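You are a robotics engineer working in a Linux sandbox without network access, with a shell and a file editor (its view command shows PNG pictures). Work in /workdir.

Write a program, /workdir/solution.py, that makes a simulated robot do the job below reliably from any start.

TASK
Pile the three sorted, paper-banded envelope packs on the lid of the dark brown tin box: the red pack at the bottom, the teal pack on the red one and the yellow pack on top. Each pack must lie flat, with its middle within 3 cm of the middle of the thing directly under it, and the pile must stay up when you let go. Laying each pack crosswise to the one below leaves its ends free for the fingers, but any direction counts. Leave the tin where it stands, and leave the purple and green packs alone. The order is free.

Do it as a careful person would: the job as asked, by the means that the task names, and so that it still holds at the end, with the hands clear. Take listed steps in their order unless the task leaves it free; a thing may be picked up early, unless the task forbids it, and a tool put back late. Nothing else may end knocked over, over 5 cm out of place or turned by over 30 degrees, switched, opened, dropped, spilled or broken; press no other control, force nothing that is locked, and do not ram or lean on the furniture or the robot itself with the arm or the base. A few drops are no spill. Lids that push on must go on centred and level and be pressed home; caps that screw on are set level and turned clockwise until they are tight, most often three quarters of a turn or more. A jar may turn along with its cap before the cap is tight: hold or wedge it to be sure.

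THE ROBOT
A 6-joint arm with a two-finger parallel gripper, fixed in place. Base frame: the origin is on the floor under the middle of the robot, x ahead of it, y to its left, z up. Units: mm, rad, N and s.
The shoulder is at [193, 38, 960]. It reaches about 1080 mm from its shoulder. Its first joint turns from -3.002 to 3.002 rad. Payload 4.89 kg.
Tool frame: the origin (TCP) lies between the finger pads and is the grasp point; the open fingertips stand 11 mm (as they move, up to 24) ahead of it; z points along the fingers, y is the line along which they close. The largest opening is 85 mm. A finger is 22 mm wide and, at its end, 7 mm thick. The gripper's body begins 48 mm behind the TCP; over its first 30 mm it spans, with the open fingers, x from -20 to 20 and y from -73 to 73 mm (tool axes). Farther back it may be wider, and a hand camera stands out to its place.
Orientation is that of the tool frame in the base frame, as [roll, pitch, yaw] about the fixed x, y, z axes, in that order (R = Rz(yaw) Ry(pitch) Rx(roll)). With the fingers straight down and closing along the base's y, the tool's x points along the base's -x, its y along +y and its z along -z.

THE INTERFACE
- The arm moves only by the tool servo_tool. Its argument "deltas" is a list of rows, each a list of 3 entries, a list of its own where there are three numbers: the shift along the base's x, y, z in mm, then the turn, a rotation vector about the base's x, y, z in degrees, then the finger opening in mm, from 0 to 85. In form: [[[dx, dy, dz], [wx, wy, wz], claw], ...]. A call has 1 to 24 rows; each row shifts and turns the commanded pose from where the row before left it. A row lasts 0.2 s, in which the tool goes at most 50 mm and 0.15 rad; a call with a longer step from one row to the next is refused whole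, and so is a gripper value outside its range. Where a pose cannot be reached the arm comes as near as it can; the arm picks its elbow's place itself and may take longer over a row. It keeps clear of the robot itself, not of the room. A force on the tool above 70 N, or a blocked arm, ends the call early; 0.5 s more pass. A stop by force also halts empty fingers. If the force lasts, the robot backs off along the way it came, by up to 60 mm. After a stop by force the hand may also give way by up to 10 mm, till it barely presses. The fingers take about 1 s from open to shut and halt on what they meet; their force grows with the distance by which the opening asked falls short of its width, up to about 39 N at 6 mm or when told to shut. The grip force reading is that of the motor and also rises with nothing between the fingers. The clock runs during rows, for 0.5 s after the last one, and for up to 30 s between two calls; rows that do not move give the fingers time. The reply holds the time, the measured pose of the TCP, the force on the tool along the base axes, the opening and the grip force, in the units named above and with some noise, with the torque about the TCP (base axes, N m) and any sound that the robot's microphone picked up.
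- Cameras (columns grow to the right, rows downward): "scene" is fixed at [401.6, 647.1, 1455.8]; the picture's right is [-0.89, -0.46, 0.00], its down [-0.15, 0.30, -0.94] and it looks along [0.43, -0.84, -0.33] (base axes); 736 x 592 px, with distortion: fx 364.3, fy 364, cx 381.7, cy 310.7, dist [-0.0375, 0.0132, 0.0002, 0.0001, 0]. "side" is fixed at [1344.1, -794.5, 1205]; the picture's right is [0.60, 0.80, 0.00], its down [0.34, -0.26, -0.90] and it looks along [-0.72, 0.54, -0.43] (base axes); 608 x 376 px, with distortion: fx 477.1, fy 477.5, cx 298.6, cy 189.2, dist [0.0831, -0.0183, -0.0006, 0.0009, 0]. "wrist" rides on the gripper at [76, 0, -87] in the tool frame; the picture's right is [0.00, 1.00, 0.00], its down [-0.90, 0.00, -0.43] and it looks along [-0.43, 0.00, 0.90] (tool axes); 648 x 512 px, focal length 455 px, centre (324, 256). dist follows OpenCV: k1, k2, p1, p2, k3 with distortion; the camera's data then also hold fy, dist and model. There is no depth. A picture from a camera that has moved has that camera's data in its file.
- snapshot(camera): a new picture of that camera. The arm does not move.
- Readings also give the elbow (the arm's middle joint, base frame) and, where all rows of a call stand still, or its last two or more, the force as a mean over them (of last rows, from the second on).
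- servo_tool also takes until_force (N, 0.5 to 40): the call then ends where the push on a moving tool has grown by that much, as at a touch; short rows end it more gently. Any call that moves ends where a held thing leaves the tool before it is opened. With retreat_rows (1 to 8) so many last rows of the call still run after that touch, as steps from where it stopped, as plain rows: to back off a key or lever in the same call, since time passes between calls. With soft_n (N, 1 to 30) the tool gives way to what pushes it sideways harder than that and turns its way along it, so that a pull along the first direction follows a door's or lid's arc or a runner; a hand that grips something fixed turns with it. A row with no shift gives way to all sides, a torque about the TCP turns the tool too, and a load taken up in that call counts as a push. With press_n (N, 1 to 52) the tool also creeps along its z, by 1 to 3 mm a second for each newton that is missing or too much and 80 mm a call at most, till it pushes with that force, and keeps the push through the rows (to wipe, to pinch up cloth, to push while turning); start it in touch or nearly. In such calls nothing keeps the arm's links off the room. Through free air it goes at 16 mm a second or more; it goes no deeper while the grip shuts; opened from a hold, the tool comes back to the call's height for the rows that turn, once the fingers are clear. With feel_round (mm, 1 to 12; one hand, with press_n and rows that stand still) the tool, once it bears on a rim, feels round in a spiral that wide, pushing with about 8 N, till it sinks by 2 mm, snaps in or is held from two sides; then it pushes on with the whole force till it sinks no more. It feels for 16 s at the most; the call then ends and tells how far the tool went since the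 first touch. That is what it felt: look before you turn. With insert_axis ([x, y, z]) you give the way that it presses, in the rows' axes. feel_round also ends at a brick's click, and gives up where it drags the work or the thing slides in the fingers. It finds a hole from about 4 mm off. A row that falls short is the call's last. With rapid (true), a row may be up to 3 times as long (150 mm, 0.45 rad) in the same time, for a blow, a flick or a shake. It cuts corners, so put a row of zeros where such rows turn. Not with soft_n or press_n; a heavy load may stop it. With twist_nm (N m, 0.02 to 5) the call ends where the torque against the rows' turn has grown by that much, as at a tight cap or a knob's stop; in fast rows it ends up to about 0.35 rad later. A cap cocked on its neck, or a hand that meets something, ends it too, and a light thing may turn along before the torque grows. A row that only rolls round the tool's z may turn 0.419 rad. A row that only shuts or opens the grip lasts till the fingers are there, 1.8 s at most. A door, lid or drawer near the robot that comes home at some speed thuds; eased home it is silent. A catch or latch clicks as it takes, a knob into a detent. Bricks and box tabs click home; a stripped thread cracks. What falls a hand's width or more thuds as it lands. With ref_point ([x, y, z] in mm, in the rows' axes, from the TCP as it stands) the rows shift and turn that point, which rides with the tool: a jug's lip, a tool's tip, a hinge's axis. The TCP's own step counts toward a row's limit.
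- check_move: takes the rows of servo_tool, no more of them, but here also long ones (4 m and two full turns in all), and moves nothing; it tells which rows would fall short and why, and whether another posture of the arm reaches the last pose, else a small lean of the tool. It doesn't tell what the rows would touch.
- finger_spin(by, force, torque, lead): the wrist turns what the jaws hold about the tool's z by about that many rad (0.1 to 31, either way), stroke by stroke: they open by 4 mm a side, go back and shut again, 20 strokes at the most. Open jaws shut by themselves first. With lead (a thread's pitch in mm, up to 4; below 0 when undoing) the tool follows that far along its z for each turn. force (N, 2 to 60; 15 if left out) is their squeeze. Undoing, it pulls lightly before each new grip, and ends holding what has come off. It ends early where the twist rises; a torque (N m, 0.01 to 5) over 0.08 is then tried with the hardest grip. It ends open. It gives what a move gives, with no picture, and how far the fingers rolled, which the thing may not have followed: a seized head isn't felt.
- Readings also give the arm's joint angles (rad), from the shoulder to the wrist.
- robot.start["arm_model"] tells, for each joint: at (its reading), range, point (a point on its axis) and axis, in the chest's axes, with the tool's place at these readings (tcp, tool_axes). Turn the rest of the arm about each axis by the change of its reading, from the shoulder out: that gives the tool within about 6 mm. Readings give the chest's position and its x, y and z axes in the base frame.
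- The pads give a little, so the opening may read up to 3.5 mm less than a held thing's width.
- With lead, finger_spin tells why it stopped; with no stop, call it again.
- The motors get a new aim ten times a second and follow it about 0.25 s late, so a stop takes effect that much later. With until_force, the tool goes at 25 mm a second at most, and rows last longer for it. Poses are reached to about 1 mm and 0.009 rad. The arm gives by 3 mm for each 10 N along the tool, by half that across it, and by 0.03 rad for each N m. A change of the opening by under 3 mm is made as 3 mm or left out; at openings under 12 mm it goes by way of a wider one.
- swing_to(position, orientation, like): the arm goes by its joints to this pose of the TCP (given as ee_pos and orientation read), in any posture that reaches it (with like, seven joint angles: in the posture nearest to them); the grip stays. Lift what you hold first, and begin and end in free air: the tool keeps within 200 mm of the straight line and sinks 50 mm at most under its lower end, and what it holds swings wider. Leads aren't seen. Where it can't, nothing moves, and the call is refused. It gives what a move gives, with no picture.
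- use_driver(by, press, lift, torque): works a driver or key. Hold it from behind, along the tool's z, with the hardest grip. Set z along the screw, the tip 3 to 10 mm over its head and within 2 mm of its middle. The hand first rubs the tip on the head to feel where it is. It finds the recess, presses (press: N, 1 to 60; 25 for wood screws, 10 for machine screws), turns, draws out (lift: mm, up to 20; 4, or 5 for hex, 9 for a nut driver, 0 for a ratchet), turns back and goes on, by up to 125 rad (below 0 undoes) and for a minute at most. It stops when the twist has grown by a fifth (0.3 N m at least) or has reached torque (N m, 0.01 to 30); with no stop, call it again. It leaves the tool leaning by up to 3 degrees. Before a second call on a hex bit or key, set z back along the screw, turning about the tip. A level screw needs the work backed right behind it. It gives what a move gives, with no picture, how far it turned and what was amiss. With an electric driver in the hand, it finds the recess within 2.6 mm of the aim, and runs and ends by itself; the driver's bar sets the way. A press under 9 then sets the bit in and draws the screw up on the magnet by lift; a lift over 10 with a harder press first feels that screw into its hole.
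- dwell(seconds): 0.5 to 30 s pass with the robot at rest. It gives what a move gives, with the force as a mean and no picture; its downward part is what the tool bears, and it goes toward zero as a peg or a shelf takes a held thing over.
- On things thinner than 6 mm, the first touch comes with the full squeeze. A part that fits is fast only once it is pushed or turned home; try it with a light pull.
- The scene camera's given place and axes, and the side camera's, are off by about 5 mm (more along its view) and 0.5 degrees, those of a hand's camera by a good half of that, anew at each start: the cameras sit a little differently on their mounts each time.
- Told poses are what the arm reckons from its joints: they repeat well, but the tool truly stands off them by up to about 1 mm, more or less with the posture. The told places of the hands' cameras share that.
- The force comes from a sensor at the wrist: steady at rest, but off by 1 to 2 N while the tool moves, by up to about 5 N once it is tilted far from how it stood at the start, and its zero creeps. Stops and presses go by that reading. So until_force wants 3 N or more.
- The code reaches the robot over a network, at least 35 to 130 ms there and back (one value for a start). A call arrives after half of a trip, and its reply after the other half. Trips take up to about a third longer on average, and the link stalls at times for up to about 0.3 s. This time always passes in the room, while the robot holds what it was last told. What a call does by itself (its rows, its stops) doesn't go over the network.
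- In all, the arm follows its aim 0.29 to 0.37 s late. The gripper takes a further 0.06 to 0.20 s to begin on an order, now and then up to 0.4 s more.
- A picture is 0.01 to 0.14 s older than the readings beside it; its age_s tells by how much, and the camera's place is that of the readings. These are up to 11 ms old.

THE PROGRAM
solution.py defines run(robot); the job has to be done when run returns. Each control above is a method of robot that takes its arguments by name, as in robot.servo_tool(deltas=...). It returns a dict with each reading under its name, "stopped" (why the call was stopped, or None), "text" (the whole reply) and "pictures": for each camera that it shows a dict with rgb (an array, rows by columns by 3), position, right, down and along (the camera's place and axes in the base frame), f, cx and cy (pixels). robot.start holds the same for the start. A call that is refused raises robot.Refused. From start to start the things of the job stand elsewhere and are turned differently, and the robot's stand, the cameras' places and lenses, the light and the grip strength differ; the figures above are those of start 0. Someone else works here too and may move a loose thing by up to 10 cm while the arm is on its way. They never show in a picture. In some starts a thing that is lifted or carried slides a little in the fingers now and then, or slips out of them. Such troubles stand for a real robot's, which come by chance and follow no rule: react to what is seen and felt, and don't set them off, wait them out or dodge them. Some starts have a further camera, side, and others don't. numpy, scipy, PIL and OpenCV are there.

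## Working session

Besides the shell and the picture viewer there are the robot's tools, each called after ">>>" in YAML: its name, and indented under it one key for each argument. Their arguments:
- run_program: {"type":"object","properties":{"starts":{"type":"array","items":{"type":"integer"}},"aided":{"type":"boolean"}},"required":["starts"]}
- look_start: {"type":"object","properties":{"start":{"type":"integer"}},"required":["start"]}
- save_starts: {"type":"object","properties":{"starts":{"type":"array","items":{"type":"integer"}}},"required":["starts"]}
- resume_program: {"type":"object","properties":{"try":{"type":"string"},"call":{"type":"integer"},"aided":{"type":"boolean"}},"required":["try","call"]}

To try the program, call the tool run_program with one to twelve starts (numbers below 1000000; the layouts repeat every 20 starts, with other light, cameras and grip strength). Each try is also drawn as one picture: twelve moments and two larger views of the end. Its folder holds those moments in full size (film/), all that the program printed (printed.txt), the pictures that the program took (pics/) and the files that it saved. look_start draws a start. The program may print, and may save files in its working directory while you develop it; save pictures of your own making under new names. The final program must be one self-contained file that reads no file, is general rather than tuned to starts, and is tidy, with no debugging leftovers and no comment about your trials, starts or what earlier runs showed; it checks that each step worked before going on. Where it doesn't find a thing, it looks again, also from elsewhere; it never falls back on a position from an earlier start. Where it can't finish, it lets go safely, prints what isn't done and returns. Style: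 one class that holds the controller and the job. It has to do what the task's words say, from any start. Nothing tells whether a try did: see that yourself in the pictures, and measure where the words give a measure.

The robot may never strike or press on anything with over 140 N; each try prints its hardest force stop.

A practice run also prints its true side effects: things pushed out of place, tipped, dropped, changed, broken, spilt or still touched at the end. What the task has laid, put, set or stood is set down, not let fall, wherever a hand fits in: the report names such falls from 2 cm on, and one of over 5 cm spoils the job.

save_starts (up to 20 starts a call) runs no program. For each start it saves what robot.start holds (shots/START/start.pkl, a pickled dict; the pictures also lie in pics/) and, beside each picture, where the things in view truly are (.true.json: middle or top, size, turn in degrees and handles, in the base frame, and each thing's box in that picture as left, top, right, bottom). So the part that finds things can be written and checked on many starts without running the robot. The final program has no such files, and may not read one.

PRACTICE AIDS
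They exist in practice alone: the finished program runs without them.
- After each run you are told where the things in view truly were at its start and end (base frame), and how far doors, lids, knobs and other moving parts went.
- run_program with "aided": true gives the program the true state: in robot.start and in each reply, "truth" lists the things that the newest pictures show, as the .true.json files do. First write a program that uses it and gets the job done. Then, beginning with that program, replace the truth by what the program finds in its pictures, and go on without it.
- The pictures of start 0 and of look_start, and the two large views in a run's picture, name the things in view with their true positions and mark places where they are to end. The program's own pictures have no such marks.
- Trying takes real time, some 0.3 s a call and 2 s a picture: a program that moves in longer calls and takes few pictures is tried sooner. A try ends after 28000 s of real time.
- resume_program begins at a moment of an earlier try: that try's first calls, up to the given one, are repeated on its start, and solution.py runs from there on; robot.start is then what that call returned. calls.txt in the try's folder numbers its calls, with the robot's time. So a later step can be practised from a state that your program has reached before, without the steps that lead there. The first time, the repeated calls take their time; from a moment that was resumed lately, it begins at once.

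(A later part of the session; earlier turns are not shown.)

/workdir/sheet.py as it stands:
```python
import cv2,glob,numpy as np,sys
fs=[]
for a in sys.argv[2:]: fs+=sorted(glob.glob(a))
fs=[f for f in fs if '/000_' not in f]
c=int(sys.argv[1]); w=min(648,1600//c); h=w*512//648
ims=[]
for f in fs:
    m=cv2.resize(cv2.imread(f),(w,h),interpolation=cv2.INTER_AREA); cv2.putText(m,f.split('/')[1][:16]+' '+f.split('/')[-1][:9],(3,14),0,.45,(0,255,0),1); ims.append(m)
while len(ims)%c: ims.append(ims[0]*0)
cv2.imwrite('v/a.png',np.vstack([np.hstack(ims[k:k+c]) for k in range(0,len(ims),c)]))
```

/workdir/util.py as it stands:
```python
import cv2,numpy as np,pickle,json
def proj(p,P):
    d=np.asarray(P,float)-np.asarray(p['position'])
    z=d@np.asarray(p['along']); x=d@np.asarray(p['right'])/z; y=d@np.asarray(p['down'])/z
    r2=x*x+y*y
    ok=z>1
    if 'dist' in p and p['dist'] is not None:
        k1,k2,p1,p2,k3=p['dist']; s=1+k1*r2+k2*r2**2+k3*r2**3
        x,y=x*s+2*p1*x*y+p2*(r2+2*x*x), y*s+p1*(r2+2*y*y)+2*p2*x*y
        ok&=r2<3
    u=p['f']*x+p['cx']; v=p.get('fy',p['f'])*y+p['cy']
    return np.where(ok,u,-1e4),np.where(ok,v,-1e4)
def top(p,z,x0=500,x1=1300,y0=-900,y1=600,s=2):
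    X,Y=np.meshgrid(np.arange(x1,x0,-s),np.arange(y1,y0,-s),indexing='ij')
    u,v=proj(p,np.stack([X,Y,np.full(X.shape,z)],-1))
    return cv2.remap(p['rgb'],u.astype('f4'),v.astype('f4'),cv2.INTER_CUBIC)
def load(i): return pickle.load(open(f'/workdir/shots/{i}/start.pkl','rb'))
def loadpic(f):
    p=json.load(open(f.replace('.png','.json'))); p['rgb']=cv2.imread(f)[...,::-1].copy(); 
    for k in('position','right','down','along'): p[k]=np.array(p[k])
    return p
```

View /workdir/v/a.png

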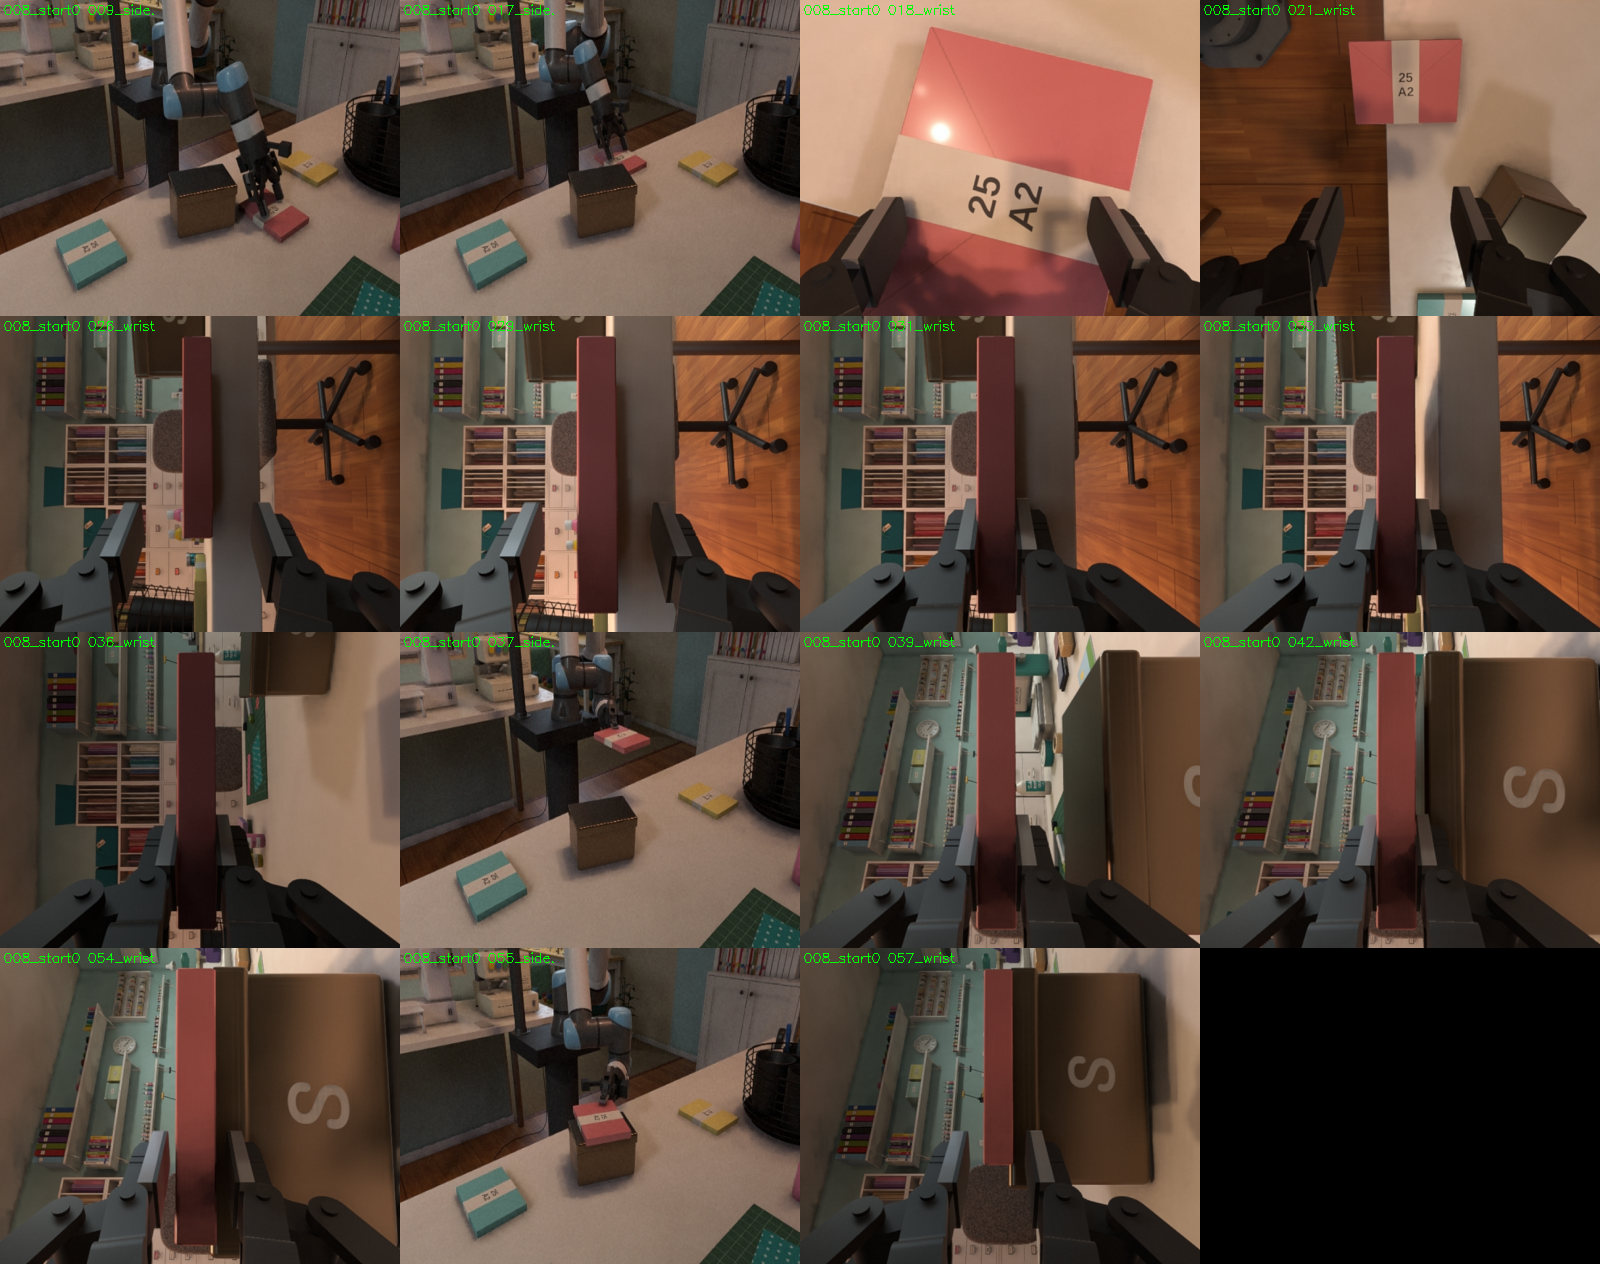

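```bash
cd /workdir; mkdir -p src; cat > src/head.py <<'E'
"""Pile the red, teal and yellow envelope packs on the tin.

The packs are wider than the jaws open. Each is therefore slid by its top until one end
overhangs the table's edge, pinched there by its faces with a level hand, and laid on the
pile so that the lower finger stays beside whatever carries it.

Units: mm, rad, N. A thing's pose is [x, y, height of its underside, yaw of its long axis].
"""
import itertools

import cv2
import numpy as np
from scipy.optimize import least_squares
from scipy.spatial.transform import Rotation


class PackPiler:
    """The arm's controller, its eyes and the job."""

    ORDER = ("red", "teal", "yellow")
    PACK = np.array([146.0, 111.0, 16.0])
    TIN = np.array([150.0, 100.0, 95.0])
    UP = np.array([0.0, 0.0, 1.0])

    # Arm: upper arm, forearm, sideways offset of the wrist, wrist link, wrist to grasp point.
    UPPER, FORE, OFFSET, LINK, HAND = 425.0, 392.0, 134.0, 100.0, 242.1
    LENS = np.array([76.0, 0.0, -87.0])
    STAND = (np.array([0.0, 0.0, 0.0, 0.0]), np.array([340.0, 300.0, 798.0]))
    # The two postures of the wrist. UPRIGHT reaches farthest with the fingers pointing down;
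    # LEVEL keeps the forearm above a level hand.
    UPRIGHT, LEVEL = 1, -1

    def __init__(self, robot):
        self.robot = robot
        model = robot.start["arm_model"]
        self.shoulder = np.add(robot.start["chest position"], model["point"][0])
        self.limits = np.delete(np.array(model["range"]), 2, axis=0)
        self.opening = 85.0
        self.table = 735.0
        self.edge = None
        self.basket = None
        self.things = {}
        self.held = None
        self.mount = np.zeros(6)
        self.white = None
        self.read(robot.start)
        self.aim = self.pose

E
cat > src/motion.py <<'E'
    # ------------------------------------------------------------------ geometry

    @staticmethod
    def along(angle):
        """Level unit vector(s) at this angle from the base's x."""
        return np.stack([np.cos(angle), np.sin(angle), np.zeros_like(angle)], -1)

    @staticmethod
    def turned(points, angle):
        """Points turned about the vertical."""
        c, s = np.cos(angle), np.sin(angle)
        x, y, z = np.moveaxis(np.asarray(points, float), -1, 0)
        return np.stack(np.broadcast_arrays(c * x - s * y, s * x + c * y, z), -1)

    @staticmethod
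    def half_turn(angle):
        """The equivalent of an axis' direction that lies between -90 and 90 degrees."""
        return (angle + np.pi / 2) % np.pi - np.pi / 2

    @staticmethod
    def tip(opening):
        """How far the fingertips stand ahead of the grasp point."""
        return np.sqrt(57.2 ** 2 - (opening / 2 - 5.7) ** 2) - 33.0

    def frame(self, heading, tilt, roll):
        """Tool axes for fingers tilted from straight down toward a heading; at roll 0 the camera is uppermost."""
        heading, tilt, roll = (np.asarray(a, float) for a in np.broadcast_arrays(heading, tilt, roll))
        ahead, tilt, roll = self.along(heading), tilt[..., None], roll[..., None]
        z = np.sin(tilt) * ahead - np.cos(tilt) * self.UP
        top = np.cos(tilt) * ahead + np.sin(tilt) * self.UP
        x = np.cos(roll) * top + np.sin(roll) * np.cross(z, top)
        return np.stack([x, np.cross(z, x), z], -1)

    def level(self, heading):
        """Tool axes for a level hand whose jaws close vertically."""
        return self.frame(heading, np.pi / 2, np.pi / 2)

    def size(self, name):
        return self.TIN if name == "tin" else self.PACK

    # ---------------------------------------------------------------- kinematics

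    def forward(self, joints):
        """Grasp point, tool axes and the arm's skeleton for rows of six joint angles."""
        q = np.moveaxis(np.atleast_2d(joints), -1, 0)[..., None]
        out = self.along(q[0, ..., 0])
        side = np.cross(self.UP, out)
        elbow = self.shoulder + self.UPPER * (np.sin(q[1]) * out + np.cos(q[1]) * self.UP)
        wrist = elbow + self.FORE * (np.sin(q[1] + q[2]) * out + np.cos(q[1] + q[2]) * self.UP)
        pitch = q[1] + q[2] - q[3]
        link = np.cos(pitch) * out - np.sin(pitch) * self.UP
        z = np.cos(q[4]) * side - np.sin(q[4]) * (np.sin(pitch) * out + np.cos(pitch) * self.UP)
        x = -np.cos(q[5]) * link - np.sin(q[5]) * np.cross(z, link)
        point = wrist + self.OFFSET * side + self.LINK * link + self.HAND * z
        return point, np.stack([x, np.cross(z, x), z], -1), (elbow, wrist, side, link)

    def inverse(self, point, axes, posture):
        """Joint angles for rows of tool poses; NaN where a limit or a singularity is near."""
        point = np.atleast_2d(point)
        axes = np.broadcast_to(axes, point.shape + (3,))
        z = axes[..., 2]
        centre = point - self.HAND * z - self.shoulder
        with np.errstate(invalid="ignore", divide="ignore"):
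            turn = np.arctan2(centre[..., 1], centre[..., 0]) - np.arcsin(
                self.OFFSET / np.hypot(centre[..., 0], centre[..., 1]))
            out = self.along(turn)
            bend = posture * np.arccos((z * np.cross(self.UP, out)).sum(-1))
            pitch = np.arctan2(-posture * (z * out).sum(-1), -posture * z[..., 2])
            link = np.cos(pitch)[..., None] * out - np.sin(pitch)[..., None] * self.UP
            wrist = centre - self.LINK * link
            far, high = (wrist * out).sum(-1), wrist[..., 2]
            elbow = np.arccos((far ** 2 + high ** 2 - self.UPPER ** 2 - self.FORE ** 2) / (2 * self.UPPER * self.FORE))
            lift = np.arctan2(far, high) - np.arctan2(self.FORE * np.sin(elbow), self.UPPER + self.FORE * np.cos(elbow))
            nod = (lift + elbow - pitch - self.limits[3, 0]) % (2 * np.pi) + self.limits[3, 0]
            roll = np.arctan2(-(axes[..., 0] * np.cross(z, link)).sum(-1), -(axes[..., 0] * link).sum(-1))
            joints = np.stack([turn, lift, elbow, nod, bend, roll], -1)
            good = ((joints > self.limits[:, 0] + 0.08) & (joints < self.limits[:, 1] - 0.08)).all(-1)
            good &= (elbow > 0.35) & (np.abs(bend) > 0.3) & (np.abs(bend) < 2.55)
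        return np.where(good[..., None], joints, np.nan)

    # ----------------------------------------------------------------- clearance

    def hand_spheres(self, opening):
        """Rows of centre (tool frame) and radius that cover the hand, first the pads, then the rest."""
        tip, half = self.tip(opening), opening / 2
        pads = [(x, s * (half + 4), tip - back, 4.0) for s in (-1, 1) for x in (-7.5, 7.5) for back in (3.5, 13, 23, 33)]
        rest = [(0, 0, -80, 38), (0, 0, -115, 45), (0, 0, -150, 45), (0, 0, -190, 47), (0, 0, -242, 52),
                (0, 0, -265, 48), (82, 0, -98, 34), (52, 0, -112, 22)]
        for s in (-1, 1):
            rest += [(x, s * (half + out), tip - back, 10) for x in (-8, 8) for out, back in ((9, 45), (24, 51))]
            rest += [(0, s * (half / 2 + 46), -58, 17), (0, s * 59, -80, 19), (0, s * (half / 2 + 12), -60, 22)]
        return np.array(pads, float), np.array(rest, float)

    def outline(self, size, spacing=18.0):
        """Points round a footprint of this size, in its own frame."""
        corners = np.array([[1, 1, 0], [-1, 1, 0], [-1, -1, 0], [1, -1, 0], [1, 1, 0]]) * size / 2
        return np.vstack([np.linspace(a, b, int(np.linalg.norm(b - a) / spacing) + 1, endpoint=False)
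                          for a, b in zip(corners, corners[1:])])

    def box_distance(self, points, pose, size):
        """Signed distance of points from an upright box."""
        over = np.abs(self.turned(points - pose[:3], -pose[3]) - [0, 0, size[2] / 2]) - size / 2
        return np.linalg.norm(np.maximum(over, 0), axis=-1) + np.minimum(over.max(-1), 0)

    def inland(self, points):
        """How far points lie behind the table's front edge."""
        offset, heading = self.edge
        return np.asarray(points)[..., :2] @ self.along(heading)[:2] - offset

    def distance(self, points, things, table=True):
        """Distance of points from the nearest of these things, the basket and the table."""
        gaps = [self.box_distance(points, pose, self.size(name)) for name, pose in things.items()]
        height = points[..., 2] - self.table
        if self.basket is not None:
            radial = np.linalg.norm(points[..., :2] - self.basket, axis=-1)
            gaps += [np.maximum(radial - radius, height - top) for radius, top in self.BASKET]
        if table:
            gaps.append(height if self.edge is None else np.maximum(height, -self.inland(points)))
        return np.min(gaps, axis=0)

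    def clearance(self, joints, opening, things=None, pads=True):
        """For rows of joint angles: the least gap between the arm, with its load, and anything known."""
        things = self.things if things is None else things
        point, axes, (elbow, wrist, side, link) = self.forward(joints)
        pad, hand = self.hand_spheres(opening)
        hand = np.vstack([hand] + [pad] * pads + ([] if self.held is None else [self.held]))
        centres = point[:, None] + np.einsum("nij,kj->nki", axes, hand[:, :3])
        forearm = np.stack([wrist + share * (elbow - wrist) for share in np.linspace(0, 0.8, 6)], 1)
        housings = np.stack([wrist + out * side + on * link
                             for out, on in ((-20, 0), (70, 0), (134, -20), (134, 0), (134, 50))], 1)
        own = np.linalg.norm(centres[:, :, None] - forearm[:, None], axis=-1).min(-1) - hand[:, 3] - 45
        centres = np.concatenate([centres, forearm, housings], 1)
        radii = np.concatenate([hand[:, 3], np.full(11, 50.0)])
        gaps = np.minimum(self.distance(centres, things), self.box_distance(centres, *self.STAND)) - radii
        return np.nan_to_num(np.minimum(gaps.min(-1), own.min(-1)), nan=-1e3)

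    # -------------------------------------------------------------------- motion

    def read(self, reply):
        self.reply = reply
        self.pose = (np.array(reply["ee_pos"], float), Rotation.from_euler("xyz", reply["orientation"]).as_matrix())
        self.joints = np.delete(np.array(reply["joint angles"], float), 2)
        self.force = np.array(reply["ft_force"], float)

    def rows(self, points, axes, opening):
        """Servo rows that lead from the present aim through these poses."""
        turns = Rotation.from_matrix(np.concatenate([[self.aim[1]], axes]))
        turns = (turns[1:] * turns[:-1].inv()).as_rotvec(degrees=True)
        shifts = np.diff(np.vstack([self.aim[0], points]), axis=0)
        return [[shift.tolist(), turn.tolist(), float(opening)] for shift, turn in zip(shifts, turns)]

    def follow(self, points, axes, **guard):
        """Servo through these poses; False if a call was stopped early."""
        for first in range(0, len(points), 24):
            part = slice(first, first + 24)
            self.read(self.robot.servo_tool(deltas=self.rows(points[part], axes[part], self.opening), **guard))
            if self.reply["stopped"]:
                self.aim = self.pose
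                return False
            self.aim = (points[part][-1], axes[part][-1])
        return True

    def between(self, start, end, step, least=1):
        """Poses along the straight way from one tool pose to another, the first left out."""
        turn = Rotation.from_matrix(end[1] @ start[1].T).as_rotvec()
        count = int(max(least, np.ceil(np.linalg.norm(end[0] - start[0]) / step), np.ceil(np.linalg.norm(turn) * 300 / step)))
        shares = np.arange(1, count + 1)[:, None] / count
        return start[0] + shares * (end[0] - start[0]), Rotation.from_rotvec(shares * turn).as_matrix() @ start[1]

    def line(self, point, axes=None, step=30.0, **guard):
        """Go straight to a pose; False if stopped on the way."""
        end = (np.asarray(point, float), self.aim[1] if axes is None else axes)
        return self.follow(*self.between(self.aim, end, step), **guard)

    def rest(self, rows=3):
        """Stand still, so that the fingers get where they are going and the force reads steadily."""
        return self.follow(np.tile(self.aim[0], (rows, 1)), np.tile(self.aim[1], (rows, 1, 1)))

    def grip(self, opening):
        self.opening = opening
        self.rest(1)

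    def settle(self, point, axes):
        """In free air: go straight to a pose and take out what error is left."""
        for _ in range(3):
            self.aim = self.pose
            if not self.line(point, axes):
                return False
            miss = Rotation.from_matrix(axes @ self.pose[1].T).magnitude()
            if np.linalg.norm(self.pose[0] - point) < 1.0 and miss < 0.008:
                break
        self.aim = (np.asarray(point, float), axes)
        return np.linalg.norm(self.pose[0] - point) < 3.0

    def joint_way(self, start, end):
        """Joint angles along the even way between two postures, in steps that fit a servo row."""
        point, axes, _ = self.forward(np.linspace(start, end, 21))
        turns = Rotation.from_matrix(axes)
        longest = max(np.linalg.norm(np.diff(point, axis=0), axis=1).max() / 42, (turns[1:] * turns[:-1].inv()).magnitude().max() / 0.13)
        return np.linspace(start, end, int(np.ceil(20 * longest)) + 2)[1:]

    def route(self, start, goal):
        """A clear way between two postures of the same kind, if need be by raised waypoints, or None."""
        ends = np.array([start, goal])
        need = min(25.0, self.clearance(ends, self.opening).min() - 2)
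        point, axes, _ = self.forward(ends)
        posture = np.sign(goal[4])
        stops = [[[]] + [[q] for rise in (60, 130, 220) for q in self.inverse(p + rise * self.UP, a, posture) if np.isfinite(q[0])]
                 for p, a in zip(point, axes)]
        ways = [[start] + first + middle + last + [goal] for first in stops[0] for last in stops[1]
                for middle in ([], [self.turnover(posture)])]
        for way in sorted(ways, key=lambda w: np.abs(np.diff(w, axis=0)).max(1).sum()):
            joints = np.vstack([self.joint_way(a, b) for a, b in zip(way, way[1:])])
            if self.clearance(joints, self.opening).min() >= need:
                return joints
        return None

    def turnover(self, posture):
        """The posture, high and near the robot, in which the wrist is turned over."""
        return np.array([-0.8, 0.1, 1.7, 1.0, 0.7 * posture, 1.0])

    def travel(self, goal):
        """Go through free air to these joint angles; False if there is no way or the arm fell short."""
        posture = np.sign(goal[4])
        if np.sign(self.joints[4]) != posture:
            if not self.travel(self.turnover(-posture)):
                return False
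            point, axes, _ = self.forward(self.turnover(posture))
            self.read(self.robot.swing_to(position=point[0].tolist(), like=np.insert(self.turnover(posture), 2, 0.0).tolist(),
                                          orientation=Rotation.from_matrix(axes[0]).as_euler("xyz").tolist()))
        self.aim = self.pose
        way = self.route(self.joints, goal)
        if way is None or not self.follow(*self.forward(way)[:2]):
            return False
        return np.abs(self.joints - goal).max() < 0.08

E
cat > src/collect.py <<'E'
    BASKET=((175,225),(55,420))
    def viewpoints(self, target, posture, reach=320.):
        radial = np.arctan2(target[1] - self.shoulder[1], target[0] - self.shoulder[0])
        grid = np.radians(list(itertools.product((-35, 0, 35), (0, 15, 30, 45), range(-180, 180, 45))))
        axes = self.frame(radial + grid[:, 0], grid[:, 1], grid[:, 2])
        sight = axes @ np.array([-0.24, 0, 0.97])
        point = target - reach * sight - axes @ self.LENS
        joints = self.inverse(point, axes, posture)
        ok=(self.clearance(joints,85)>30)&(sight[:,2]<-.72)
        return joints[ok]
def run(robot):
    b=PackPiler(robot); rng=np.random.default_rng(int(abs(robot.start['ee_pos'][0])*10))
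    b.line([b.pose[0][0],b.pose[0][1],1150])
    for x,y,z,h,r in ((540,-480,1200,-.3,180),(620,-150,1200,0,180),(620,170,1200,0,180),(680,-50,1150,0,110),(680,-300,1100,0,-110)):
        q=b.inverse(np.array([x,y,z],float),b.frame(h,0,np.radians(r)),1)[0]
        print(b.travel(q),q.round(2)); o=robot.snapshot(camera='wrist')
    tr=[t for t in o['truth'] if t['name'][:3] in ('env','sea')]
    print('TRUTH',o['truth'])
    for i,t in enumerate(tr): b.things['tin' if t['name'][0]=='s' else str(i)]=np.array(t['centre'][:2]+[735,np.radians(t['yaw'])])
    b.basket=np.array([985.,265.]); b.edge=(540,0.)
    for post in (1,-1):
        for n,p in b.things.items():
            if post==-1 and n not in('tin','0'): continue
            J=b.viewpoints(p[:3]+[0,0,b.size(n)[2]],post)
            if len(J)==0: print('none',n); continue
            q=J[np.argmin(np.abs(J-b.joints).max(1)+rng.uniform(0,1.5,len(J)))]
            print(n,post,len(J),b.travel(q),q.round(2),b.joints.round(2),b.reply['stopped']); o=robot.snapshot(camera='wrist')
    print('END',o['truth'])
E
cat src/head.py src/motion.py src/collect.py > solution.py; python3 -c "
import solution as S, numpy as np
from util import *
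class R: start=load(0)
b=S.PackPiler(R); print(b.forward(b.joints)[:2], b.inverse(*b.pose,1), b.joints, b.clearance(b.joints,85))
print(b.forward(b.turnover(1))[0],b.forward(b.turnover(-1))[0], b.clearance(np.array([b.turnover(1),b.turnover(-1)]),85))
for x,y,z,h,r in ((540,-480,1200,-.3,180),(620,-150,1200,0,180),(620,170,1200,0,180),(680,-50,1150,0,110),(680,-300,1100,0,-110)):
    q=b.inverse(np.array([x,y,z],float),b.frame(h,0,np.radians(r)),1)[0]; print(q, len(b.route(b.joints,q)))
"
```

```text
(array([[ 310.18040872, -384.50807406, 1039.4136    ]]), array([[[-9.99999981e-01, -5.52275639e-09, -1.95696356e-04],
        [ 5.52275631e-09,  9.99999998e-01, -5.64420964e-05],
        [ 1.95696356e-04, -5.64420964e-05, -9.99999979e-01]]])) [[-1.29006513 -0.09424908  1.92630573  1.83244798  1.57090942 -1.2894725 ]] [-1.29  -0.094  1.927  1.833  1.571 -1.29 ] [70.20049205]
[[ 554.97533542  -51.7386785  1113.41600699]] [[ 710.87393445 -212.25788706 1330.73987308]] [61.2284686 61.2284686]
[-0.9838955   0.45425721  0.85805704  1.31231424  1.57079633 -0.6838955 ] 10
[-0.49472005  0.18316291  1.22309304  1.40625595  1.57079633 -0.49472005] 13
[0.06387684 0.19727776 1.20604444 1.40332221 1.57079633 0.06387684] 20
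[-0.29739713  0.27692363  1.23441919  1.51134282  1.57079633 -1.51912761] 16
[-0.64625325  0.44685405  1.12692617  1.57378022  1.57079633  0.57547723] 12
```

>>> run_program:
  starts: [21,23,26,27,31,34]
  aided: true

```text
start 21: the program ran to its end; ended at 43 s after 25 calls; force stops 0; side effects: none; picture: runs/009_start21/film.png
truly, at the start (base frame, mm): envelope pack middle [863.0, 87.0, 743.0], turned 0.0 degrees; sealed keepsake tin middle [865.0, -192.0, 782.0], turned -129.0 degrees; envelope pack middle [728.0, -370.0, 743.0], turned 0.0 degrees; envelope pack middle [675.0, 259.0, 743.0], turned 0.0 degrees
truly, at the end (base frame, mm): envelope pack middle [863.0, 87.0, 743.0], turned 0.0 degrees; sealed keepsake tin middle [865.0, -192.0, 782.0], turned -129.0 degrees; envelope pack middle [728.0, -370.0, 743.0], turned 0.0 degrees; envelope pack middle [675.0, 259.0, 743.0], turned 0.0 degrees
truly, parts that move: turning tool caddy basket turns from 0 (shut) to 360 (open) degrees: -0 at the start, -0 to -0 on the way, -0 at the end
True [-0.98  0.45  0.86  1.31  1.57 -0.68]
True [-0.5   0.18  1.22  1.41  1.57 -0.5 ]
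True [0.06 0.2  1.21 1.4  1.57 0.06]
True [-0.3   0.28  1.23  1.51  1.57 -1.52]
True [-0.65  0.45  1.13  1.57  1.57  0.58]
TRUTH [{'name': 'envelope pack', 'centre': [863.0, 87.0, 743.0], 'size': [146.0, 111.0, 16.0], 'yaw': 0.0, 'tilt': 0, 'foot_top_z': [735.0, 751.0]}, {'name': 'sealed keepsake tin', 'centre': [865.0, -192.0, 782.0], 'size': [150.0, 100.0, 95.0], 'yaw': -129.0, 'tilt': 0, 'foot_top_z': [735.0, 830.0]}, {'name': 'envelope pack', 'centre': [728.0, -370.0, 743.0], 'size': [146.0, 111.0, 16.0], 'yaw': 0.0, 'tilt': 0, 'foot_top_z': [735.0, 751.0]}, {'name': 'envelope pack', 'centre': [675.0, 259.0, 743.0], 'size': [146.0, 111.0, 16.0], 'yaw': 0.0, 'tilt': 0, 'foot_top_z': [735.0, 751.0]}]
0 1 48 True [-0.18  0.58  1.34  2.08  1.37  0.69] [-0.18  0.58  1.34  2.08  1.37  0.69] None
tin 1 78 True [-0.42  0.52  1.24  2.02  1.52  0.6 ] [-0.43  0.52  1.24  2.01  1.52  0.6 ] None
2 1 79 True [-0.6   0.49  1.5   2.22  1.7   0.5 ] [-0.6   0.48  1.5   2.22  1.7   0.5 ] None
3 1 79 True [0.04 0.27 1.79 2.21 1.36 0.62] [0.04 0.26 1.8  2.22 1.36 0.62] None
0 -1 21 True [-0.18  0.46  1.62 -0.3  -1.37 -0.2 ] [-0.17  0.46  1.62 -0.29 -1.38 -0.2 ] None
tin -1 17 True [-0.51  0.43  1.44 -0.5  -1.38 -0.98] [-0.5   0.44  1.44 -0.51 -1.38 -0.98] None
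END [{'name': 'envelope pack', 'centre': [863.0, 87.0, 743.0], 'size': [146.0, 111.0, 16.0], 'yaw': 0.0, 'tilt': 0, 'foot_top_z': [735.0, 751.0]}, {'name': 'sealed keepsake tin', 'centre': [865.0, -192.0, 782.0], 'size': [150.0, 100.0, 95.0], 'yaw': -129.0, 'tilt': 0, 'foot_top_z': [735.0, 830.0]}, {'name': 'envelope pack', 'centre': [728.0, -370.0, 743.0], 'size': [146.0, 111.0, 16.0], 'yaw': 0.0, 'tilt': 0, 'foot_top_z': [735.0, 751.0]}, {'name': 'envelope pack', 'centre': [675.0, 259.0, 743.0], 'size': [146.0, 111.0, 16.0], 'yaw': 0.0, 'tilt': 0, 'foot_top_z': [735.0, 751.0]}]

start 23: the program ran to its end; ended at 44 s after 25 calls; force stops 0; side effects: none; picture: runs/009_start23/film.png
truly, at the start (base frame, mm): envelope pack middle [680.0, -57.0, 743.0], turned 0.0 degrees; sealed keepsake tin middle [621.0, -253.0, 782.0], turned -90.0 degrees; envelope pack middle [815.0, -336.0, 743.0], turned 0.0 degrees; envelope pack middle [652.0, 190.0, 743.0], turned 0.0 degrees; felt pen middle [885.0, 282.0, 860.0], turned -90.0 degrees; black caddy cup middle [887.0, 197.0, 827.0], turned -90.0 degrees; felt pen middle [894.0, 334.0, 860.0], turned -90.0 degrees; felt pen middle [937.0, 273.0, 860.0], turned -90.0 degrees; black caddy cup middle [915.0, 303.0, 827.0], turned -90.0 degrees
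truly, at the end (base frame, mm): envelope pack middle [680.0, -57.0, 743.0], turned 0.0 degrees; sealed keepsake tin middle [621.0, -253.0, 782.0], turned -90.0 degrees; envelope pack middle [815.0, -336.0, 743.0], turned 0.0 degrees; envelope pack middle [652.0, 190.0, 743.0], turned 0.0 degrees
truly, parts that move: turning tool caddy basket turns from 0 (shut) to 360 (open) degrees: -0 at the start, -0 to -0 on the way, -0 at the end
True [-0.98  0.45  0.86  1.31  1.57 -0.68]
True [-0.49  0.18  1.22  1.41  1.57 -0.49]
True [0.06 0.2  1.21 1.4  1.57 0.06]
True [-0.3   0.28  1.23  1.51  1.57 -1.52]
True [-0.65  0.45  1.13  1.57  1.57  0.58]
TRUTH [{'name': 'envelope pack', 'centre': [680.0, -57.0, 743.0], 'size': [146.0, 111.0, 16.0], 'yaw': 0.0, 'tilt': 0, 'foot_top_z': [735.0, 751.0]}, {'name': 'sealed keepsake tin', 'centre': [621.0, -253.0, 782.0], 'size': [150.0, 100.0, 95.0], 'yaw': -90.0, 'tilt': 0, 'foot_top_z': [735.0, 830.0]}, {'name': 'envelope pack', 'centre': [815.0, -336.0, 743.0], 'size': [146.0, 111.0, 16.0], 'yaw': 0.0, 'tilt': 0, 'foot_top_z': [735.0, 751.0]}, {'name': 'envelope pack', 'centre': [652.0, 190.0, 743.0], 'size': [146.0, 111.0, 16.0], 'yaw': 0.0, 'tilt': 0, 'foot_top_z': [735.0, 751.0]}]
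0 1 80 True [-0.31  0.34  1.6   1.95  1.57  0.39] [-0.3   0.35  1.6   1.94  1.58  0.4 ] None
tin 1 80 True [-0.64  0.27  1.49  1.76  1.57 -0.04] [-0.65  0.27  1.48  1.76  1.57 -0.05] None
2 1 78 True [-0.51  0.63  1.27  2.13  1.7  -0.28] [-0.51  0.63  1.27  2.13  1.7  -0.27] None
3 1 80 True [ 0.09  0.34  1.61  1.95  1.57 -0.04] [ 0.09  0.34  1.61  1.96  1.57 -0.05] None
0 -1 41 True [-0.92  0.43  1.84 -0.74 -0.79 -2.17] [-0.92  0.43  1.84 -0.74 -0.79 -2.17] None
tin -1 48 True [-0.78  0.16  1.67 -0.82 -1.4  -1.1 ] [-0.78  0.16  1.67 -0.82 -1.39 -1.1 ] None
END [{'name': 'envelope pack', 'centre': [680.0, -57.0, 743.0], 'size': [146.0, 111.0, 16.0], 'yaw': 0.0, 'tilt': 0, 'foot_top_z': [735.0, 751.0]}, {'name': 'sealed keepsake tin', 'centre': [621.0, -253.0, 782.0], 'size': [150.0, 100.0, 95.0], 'yaw': -90.0, 'tilt': 0, 'foot_top_z': [735.0, 830.0]}, {'name': 'envelope pack', 'centre': [815.0, -336.0, 743.0], 'size': [146.0, 111.0, 16.0], 'yaw': 0.0, 'tilt': 0, 'foot_top_z': [735.0, 751.0]}, {'name': 'envelope pack', 'centre': [652.0, 190.0, 743.0], 'size': [146.0, 111.0, 16.0], 'yaw': 0.0, 'tilt': 0, 'foot_top_z': [735.0, 751.0]}]

start 26: the program ran to its end; ended at 44 s after 25 calls; force stops 0; side effects: none; picture: runs/009_start26/film.png
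truly, at the start (base frame, mm): envelope pack middle [814.0, -198.0, 743.0], turned 0.0 degrees; sealed keepsake tin middle [898.0, -356.0, 782.0], turned -168.0 degrees; envelope pack middle [850.0, -671.0, 743.0], turned 0.0 degrees; envelope pack middle [661.0, -67.0, 743.0], turned 0.0 degrees
truly, at the end (base frame, mm): envelope pack middle [814.0, -198.0, 743.0], turned 0.0 degrees; sealed keepsake tin middle [898.0, -356.0, 782.0], turned -168.0 degrees; envelope pack middle [850.0, -671.0, 743.0], turned 0.0 degrees; envelope pack middle [661.0, -67.0, 743.0], turned 0.0 degrees
True [-0.98  0.45  0.86  1.31  1.57 -0.68]
True [-0.49  0.18  1.22  1.41  1.57 -0.49]
True [0.06 0.2  1.21 1.4  1.57 0.06]
True [-0.3   0.28  1.23  1.51  1.57 -1.52]
True [-0.65  0.45  1.13  1.57  1.57  0.58]
TRUTH [{'name': 'envelope pack', 'centre': [814.0, -198.0, 743.0], 'size': [146.0, 111.0, 16.0], 'yaw': 0.0, 'tilt': 0, 'foot_top_z': [735.0, 751.0]}, {'name': 'sealed keepsake tin', 'centre': [898.0, -356.0, 782.0], 'size': [150.0, 100.0, 95.0], 'yaw': -168.0, 'tilt': 0, 'foot_top_z': [735.0, 830.0]}, {'name': 'envelope pack', 'centre': [850.0, -671.0, 743.0], 'size': [146.0, 111.0, 16.0], 'yaw': 0.0, 'tilt': 0, 'foot_top_z': [735.0, 751.0]}, {'name': 'envelope pack', 'centre': [661.0, -67.0, 743.0], 'size': [146.0, 111.0, 16.0], 'yaw': 0.0, 'tilt': 0, 'foot_top_z': [735.0, 751.0]}]
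0 1 79 True [-0.43  0.72  1.01  1.73  1.57  0.44] [-0.43  0.72  1.01  1.73  1.57  0.44] None
tin 1 52 True [-0.57  0.75  0.86  1.87  1.53  0.62] [-0.57  0.75  0.86  1.87  1.53  0.62] None
2 1 29 True [-0.7   1.05  0.68  2.17  1.86  0.54] [-0.7   1.05  0.68  2.17  1.86  0.55] None
3 1 80 True [-0.33  0.3   1.66  1.96  1.57 -0.22] [-0.34  0.3   1.66  1.96  1.57 -0.22] None
0 -1 25 True [-0.56  0.4   1.71 -0.27 -1.36  0.57] [-0.56  0.4   1.71 -0.27 -1.36  0.57] None
tin -1 6 True [-0.63  0.64  1.12 -0.61 -1.41 -0.17] [-0.64  0.64  1.12 -0.62 -1.4  -0.17] None
END [{'name': 'envelope pack', 'centre': [814.0, -198.0, 743.0], 'size': [146.0, 111.0, 16.0], 'yaw': 0.0, 'tilt': 0, 'foot_top_z': [735.0, 751.0]}, {'name': 'sealed keepsake tin', 'centre': [898.0, -356.0, 782.0], 'size': [150.0, 100.0, 95.0], 'yaw': -168.0, 'tilt': 0, 'foot_top_z': [735.0, 830.0]}, {'name': 'envelope pack', 'centre': [850.0, -671.0, 743.0], 'size': [146.0, 111.0, 16.0], 'yaw': 0.0, 'tilt': 0, 'foot_top_z': [735.0, 751.0]}, {'name': 'envelope pack', 'centre': [661.0, -67.0, 743.0], 'size': [146.0, 111.0, 16.0], 'yaw': 0.0, 'tilt': 0, 'foot_top_z': [735.0, 751.0]}]

start 27: the program ran to its end; ended at 51 s after 25 calls; force stops 0; side effects: none; picture: runs/009_start27/film.png
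truly, at the start (base frame, mm): envelope pack middle [730.0, 89.0, 743.0], turned 0.0 degrees; sealed keepsake tin middle [829.0, -87.0, 782.0], turned 145.0 degrees; envelope pack middle [848.0, -265.0, 743.0], turned 0.0 degrees; envelope pack middle [747.0, 225.0, 743.0], turned 0.0 degrees
truly, at the end (base frame, mm): envelope pack middle [730.0, 89.0, 743.0], turned 0.0 degrees; sealed keepsake tin middle [829.0, -87.0, 782.0], turned 145.0 degrees; envelope pack middle [848.0, -265.0, 743.0], turned 0.0 degrees; envelope pack middle [747.0, 225.0, 743.0], turned 0.0 degrees
truly, parts that move: turning tool caddy basket turns from 0 (shut) to 360 (open) degrees: -0 at the start, -0 to -0 on the way, -0 at the end
True [-0.98  0.45  0.86  1.31  1.57 -0.68]
True [-0.49  0.18  1.22  1.41  1.57 -0.49]
True [0.06 0.2  1.21 1.4  1.57 0.06]
True [-0.3   0.28  1.23  1.51  1.57 -1.52]
True [-0.65  0.45  1.13  1.57  1.57  0.58]
TRUTH [{'name': 'envelope pack', 'centre': [730.0, 89.0, 743.0], 'size': [146.0, 111.0, 16.0], 'yaw': 0.0, 'tilt': 0, 'foot_top_z': [735.0, 751.0]}, {'name': 'sealed keepsake tin', 'centre': [829.0, -87.0, 782.0], 'size': [150.0, 100.0, 95.0], 'yaw': 145.0, 'tilt': 0, 'foot_top_z': [735.0, 830.0]}, {'name': 'envelope pack', 'centre': [848.0, -265.0, 743.0], 'size': [146.0, 111.0, 16.0], 'yaw': 0.0, 'tilt': 0, 'foot_top_z': [735.0, 751.0]}, {'name': 'envelope pack', 'centre': [747.0, 225.0, 743.0], 'size': [146.0, 111.0, 16.0], 'yaw': 0.0, 'tilt': 0, 'foot_top_z': [735.0, 751.0]}]
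0 1 79 True [-0.07  0.46  1.43  1.89  1.57  0.41] [-0.07  0.46  1.42  1.89  1.57  0.42] None
tin 1 79 True [-0.41  0.44  1.33  1.94  1.36  0.68] [-0.41  0.44  1.34  1.94  1.36  0.67] None
2 1 78 True [-0.6   0.63  1.25  2.05  1.37  0.7 ] [-0.6   0.63  1.24  2.04  1.37  0.7 ] None
3 1 65 True [0.09 0.35 1.71 2.32 1.51 1.36] [0.09 0.35 1.72 2.32 1.52 1.35] None
0 -1 43 True [-0.27  0.18  2.02 -0.2  -1.29  0.5 ] [-0.26  0.18  2.02 -0.19 -1.3   0.5 ] None
tin -1 17 True [-0.72  0.61  1.27 -0.94 -0.84 -0.31] [-0.72  0.61  1.26 -0.94 -0.85 -0.3 ] None
END [{'name': 'envelope pack', 'centre': [730.0, 89.0, 743.0], 'size': [146.0, 111.0, 16.0], 'yaw': 0.0, 'tilt': 0, 'foot_top_z': [735.0, 751.0]}, {'name': 'sealed keepsake tin', 'centre': [829.0, -87.0, 782.0], 'size': [150.0, 100.0, 95.0], 'yaw': 145.0, 'tilt': 0, 'foot_top_z': [735.0, 830.0]}, {'name': 'envelope pack', 'centre': [848.0, -265.0, 743.0], 'size': [146.0, 111.0, 16.0], 'yaw': 0.0, 'tilt': 0, 'foot_top_z': [735.0, 751.0]}, {'name': 'envelope pack', 'centre': [747.0, 225.0, 743.0], 'size': [146.0, 111.0, 16.0], 'yaw': 0.0, 'tilt': 0, 'foot_top_z': [735.0, 751.0]}]

start 31: the program ran to its end; ended at 47 s after 26 calls; force stops 0; side effects: none; picture: runs/009_start31/film.png
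truly, at the start (base frame, mm): envelope pack middle [705.0, -49.0, 743.0], turned 0.0 degrees; sealed keepsake tin middle [825.0, -246.0, 782.0], turned -160.0 degrees; envelope pack middle [949.0, -433.0, 743.0], turned 0.0 degrees; envelope pack middle [902.0, 68.0, 743.0], turned 0.0 degrees
truly, at the end (base frame, mm): envelope pack middle [705.0, -49.0, 743.0], turned 0.0 degrees; sealed keepsake tin middle [825.0, -246.0, 782.0], turned -160.0 degrees; envelope pack middle [949.0, -433.0, 743.0], turned 0.0 degrees; envelope pack middle [902.0, 68.0, 743.0], turned 0.0 degrees
truly, parts that move: turning tool caddy basket turns from 0 (shut) to 360 (open) degrees: -0 at the start, -0 to -0 on the way, -0 at the end
True [-0.98  0.45  0.86  1.31  1.57 -0.68]
True [-0.49  0.18  1.22  1.41  1.57 -0.49]
True [0.06 0.2  1.21 1.4  1.57 0.06]
True [-0.3   0.28  1.23  1.51  1.57 -1.52]
True [-0.65  0.45  1.13  1.57  1.57  0.58]
TRUTH [{'name': 'envelope pack', 'centre': [705.0, -49.0, 743.0], 'size': [146.0, 111.0, 16.0], 'yaw': 0.0, 'tilt': 0, 'foot_top_z': [735.0, 751.0]}, {'name': 'sealed keepsake tin', 'centre': [825.0, -246.0, 782.0], 'size': [150.0, 100.0, 95.0], 'yaw': -160.0, 'tilt': 0, 'foot_top_z': [735.0, 830.0]}, {'name': 'envelope pack', 'centre': [949.0, -433.0, 743.0], 'size': [146.0, 111.0, 16.0], 'yaw': 0.0, 'tilt': 0, 'foot_top_z': [735.0, 751.0]}, {'name': 'envelope pack', 'centre': [902.0, 68.0, 743.0], 'size': [146.0, 111.0, 16.0], 'yaw': 0.0, 'tilt': 0, 'foot_top_z': [735.0, 751.0]}]
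0 1 80 True [-0.28  0.4   1.53  1.92  1.57  0.58] [-0.28  0.4   1.53  1.92  1.58  0.58] None
tin 1 79 True [-0.55  0.29  1.77  2.57  1.45  0.58] [-0.55  0.29  1.77  2.57  1.45  0.58] None
2 1 36 True [-0.45  0.9   0.97  2.31  1.86 -0.24] [-0.45  0.9   0.97  2.31  1.86 -0.24] None
3 1 32 True [-0.19  0.66  1.19  2.03  1.37 -0.87] [-0.19  0.66  1.2   2.03  1.37 -0.87] None
0 -1 33 True [-0.86  0.46  1.77 -0.73 -0.8  -2.11] [-0.86  0.46  1.78 -0.73 -0.8  -2.12] None
tin -1 17 True [-0.55  0.63  0.99 -1.01 -1.45 -1.78] [-0.55  0.64  0.99 -1.02 -1.45 -1.77] None
END [{'name': 'envelope pack', 'centre': [705.0, -49.0, 743.0], 'size': [146.0, 111.0, 16.0], 'yaw': 0.0, 'tilt': 0, 'foot_top_z': [735.0, 751.0]}, {'name': 'sealed keepsake tin', 'centre': [825.0, -246.0, 782.0], 'size': [150.0, 100.0, 95.0], 'yaw': -160.0, 'tilt': 0, 'foot_top_z': [735.0, 830.0]}, {'name': 'envelope pack', 'centre': [949.0, -433.0, 743.0], 'size': [146.0, 111.0, 16.0], 'yaw': 0.0, 'tilt': 0, 'foot_top_z': [735.0, 751.0]}, {'name': 'envelope pack', 'centre': [902.0, 68.0, 743.0], 'size': [146.0, 111.0, 16.0], 'yaw': 0.0, 'tilt': 0, 'foot_top_z': [735.0, 751.0]}]

start 34: the program ran to its end; ended at 40 s after 25 calls; force stops 0; side effects: none; picture: runs/009_start34/film.png
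truly, at the start (base frame, mm): envelope pack middle [662.0, -7.0, 743.0], turned 0.0 degrees; sealed keepsake tin middle [774.0, -161.0, 782.0], turned 24.0 degrees; envelope pack middle [702.0, -317.0, 743.0], turned 0.0 degrees; envelope pack middle [850.0, 98.0, 743.0], turned 0.0 degrees
truly, at the end (base frame, mm): envelope pack middle [662.0, -7.0, 743.0], turned 0.0 degrees; sealed keepsake tin middle [774.0, -161.0, 782.0], turned 24.0 degrees; envelope pack middle [702.0, -317.0, 743.0], turned 0.0 degrees; envelope pack middle [850.0, 98.0, 743.0], turned 0.0 degrees
truly, parts that move: turning tool caddy basket turns from 0 (shut) to 360 (open) degrees: -0 at the start, -0 to -0 on the way, -0 at the end
True [-0.98  0.45  0.86  1.31  1.57 -0.68]
True [-0.49  0.18  1.22  1.41  1.57 -0.49]
True [0.06 0.2  1.21 1.4  1.57 0.06]
True [-0.3   0.28  1.23  1.51  1.57 -1.52]
True [-0.65  0.45  1.13  1.57  1.57  0.58]
TRUTH [{'name': 'envelope pack', 'centre': [662.0, -7.0, 743.0], 'size': [146.0, 111.0, 16.0], 'yaw': 0.0, 'tilt': 0, 'foot_top_z': [735.0, 751.0]}, {'name': 'sealed keepsake tin', 'centre': [774.0, -161.0, 782.0], 'size': [150.0, 100.0, 95.0], 'yaw': 24.0, 'tilt': 0, 'foot_top_z': [735.0, 830.0]}, {'name': 'envelope pack', 'centre': [702.0, -317.0, 743.0], 'size': [146.0, 111.0, 16.0], 'yaw': 0.0, 'tilt': 0, 'foot_top_z': [735.0, 751.0]}, {'name': 'envelope pack', 'centre': [850.0, 98.0, 743.0], 'size': [146.0, 111.0, 16.0], 'yaw': 0.0, 'tilt': 0, 'foot_top_z': [735.0, 751.0]}]
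0 1 80 True [-0.24  0.3   1.67  1.96  1.57  0.39] [-0.23  0.3   1.67  1.97  1.58  0.39] None
tin 1 79 True [-0.44  0.3   1.57  2.12  1.51  0.57] [-0.44  0.3   1.57  2.11  1.51  0.57] None
2 1 79 True [-0.68  0.33  1.74  2.32  1.51  0.57] [-0.68  0.33  1.74  2.33  1.51  0.56] None
3 1 53 True [-0.08  0.51  1.48  2.24  1.52  0.59] [-0.07  0.51  1.47  2.23  1.52  0.6 ] None
0 -1 49 True [-0.38  0.19  1.84 -0.61 -1.39 -0.32] [-0.38  0.19  1.84 -0.61 -1.39 -0.32] None
tin -1 32 True [-0.56  0.21  1.74 -0.43 -1.33 -0.24] [-0.56  0.22  1.74 -0.44 -1.33 -0.25] None
END [{'name': 'envelope pack', 'centre': [662.0, -7.0, 743.0], 'size': [146.0, 111.0, 16.0], 'yaw': 0.0, 'tilt': 0, 'foot_top_z': [735.0, 751.0]}, {'name': 'sealed keepsake tin', 'centre': [774.0, -161.0, 782.0], 'size': [150.0, 100.0, 95.0], 'yaw': 24.0, 'tilt': 0, 'foot_top_z': [735.0, 830.0]}, {'name': 'envelope pack', 'centre': [702.0, -317.0, 743.0], 'size': [146.0, 111.0, 16.0], 'yaw': 0.0, 'tilt': 0, 'foot_top_z': [735.0, 751.0]}, {'name': 'envelope pack', 'centre': [850.0, 98.0, 743.0], 'size': [146.0, 111.0, 16.0], 'yaw': 0.0, 'tilt': 0, 'foot_top_z': [735.0, 751.0]}]
```

```bash
cd /workdir; python3 sheet.py 6 'runs/009_start2[137]/pics/*wrist.png'  'runs/009_start3[1]/pics/*wrist.png'; ls runs/009_start21/pics | head -30 | tr '\n' ' '
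```

```text
000_scene.json 000_scene.png 000_side.json 000_side.png 000_wrist.json 000_wrist.png 003_wrist.json 003_wrist.png 006_wrist.json 006_wrist.png 008_wrist.json 008_wrist.png 011_wrist.json 011_wrist.png 013_wrist.json 013_wrist.png 016_wrist.json 016_wrist.png 018_wrist.json 018_wrist.png 020_wrist.json 020_wrist.png 023_wrist.json 023_wrist.png 028_wrist.json 028_wrist.png 031_wrist.json 031_wrist.png 
```

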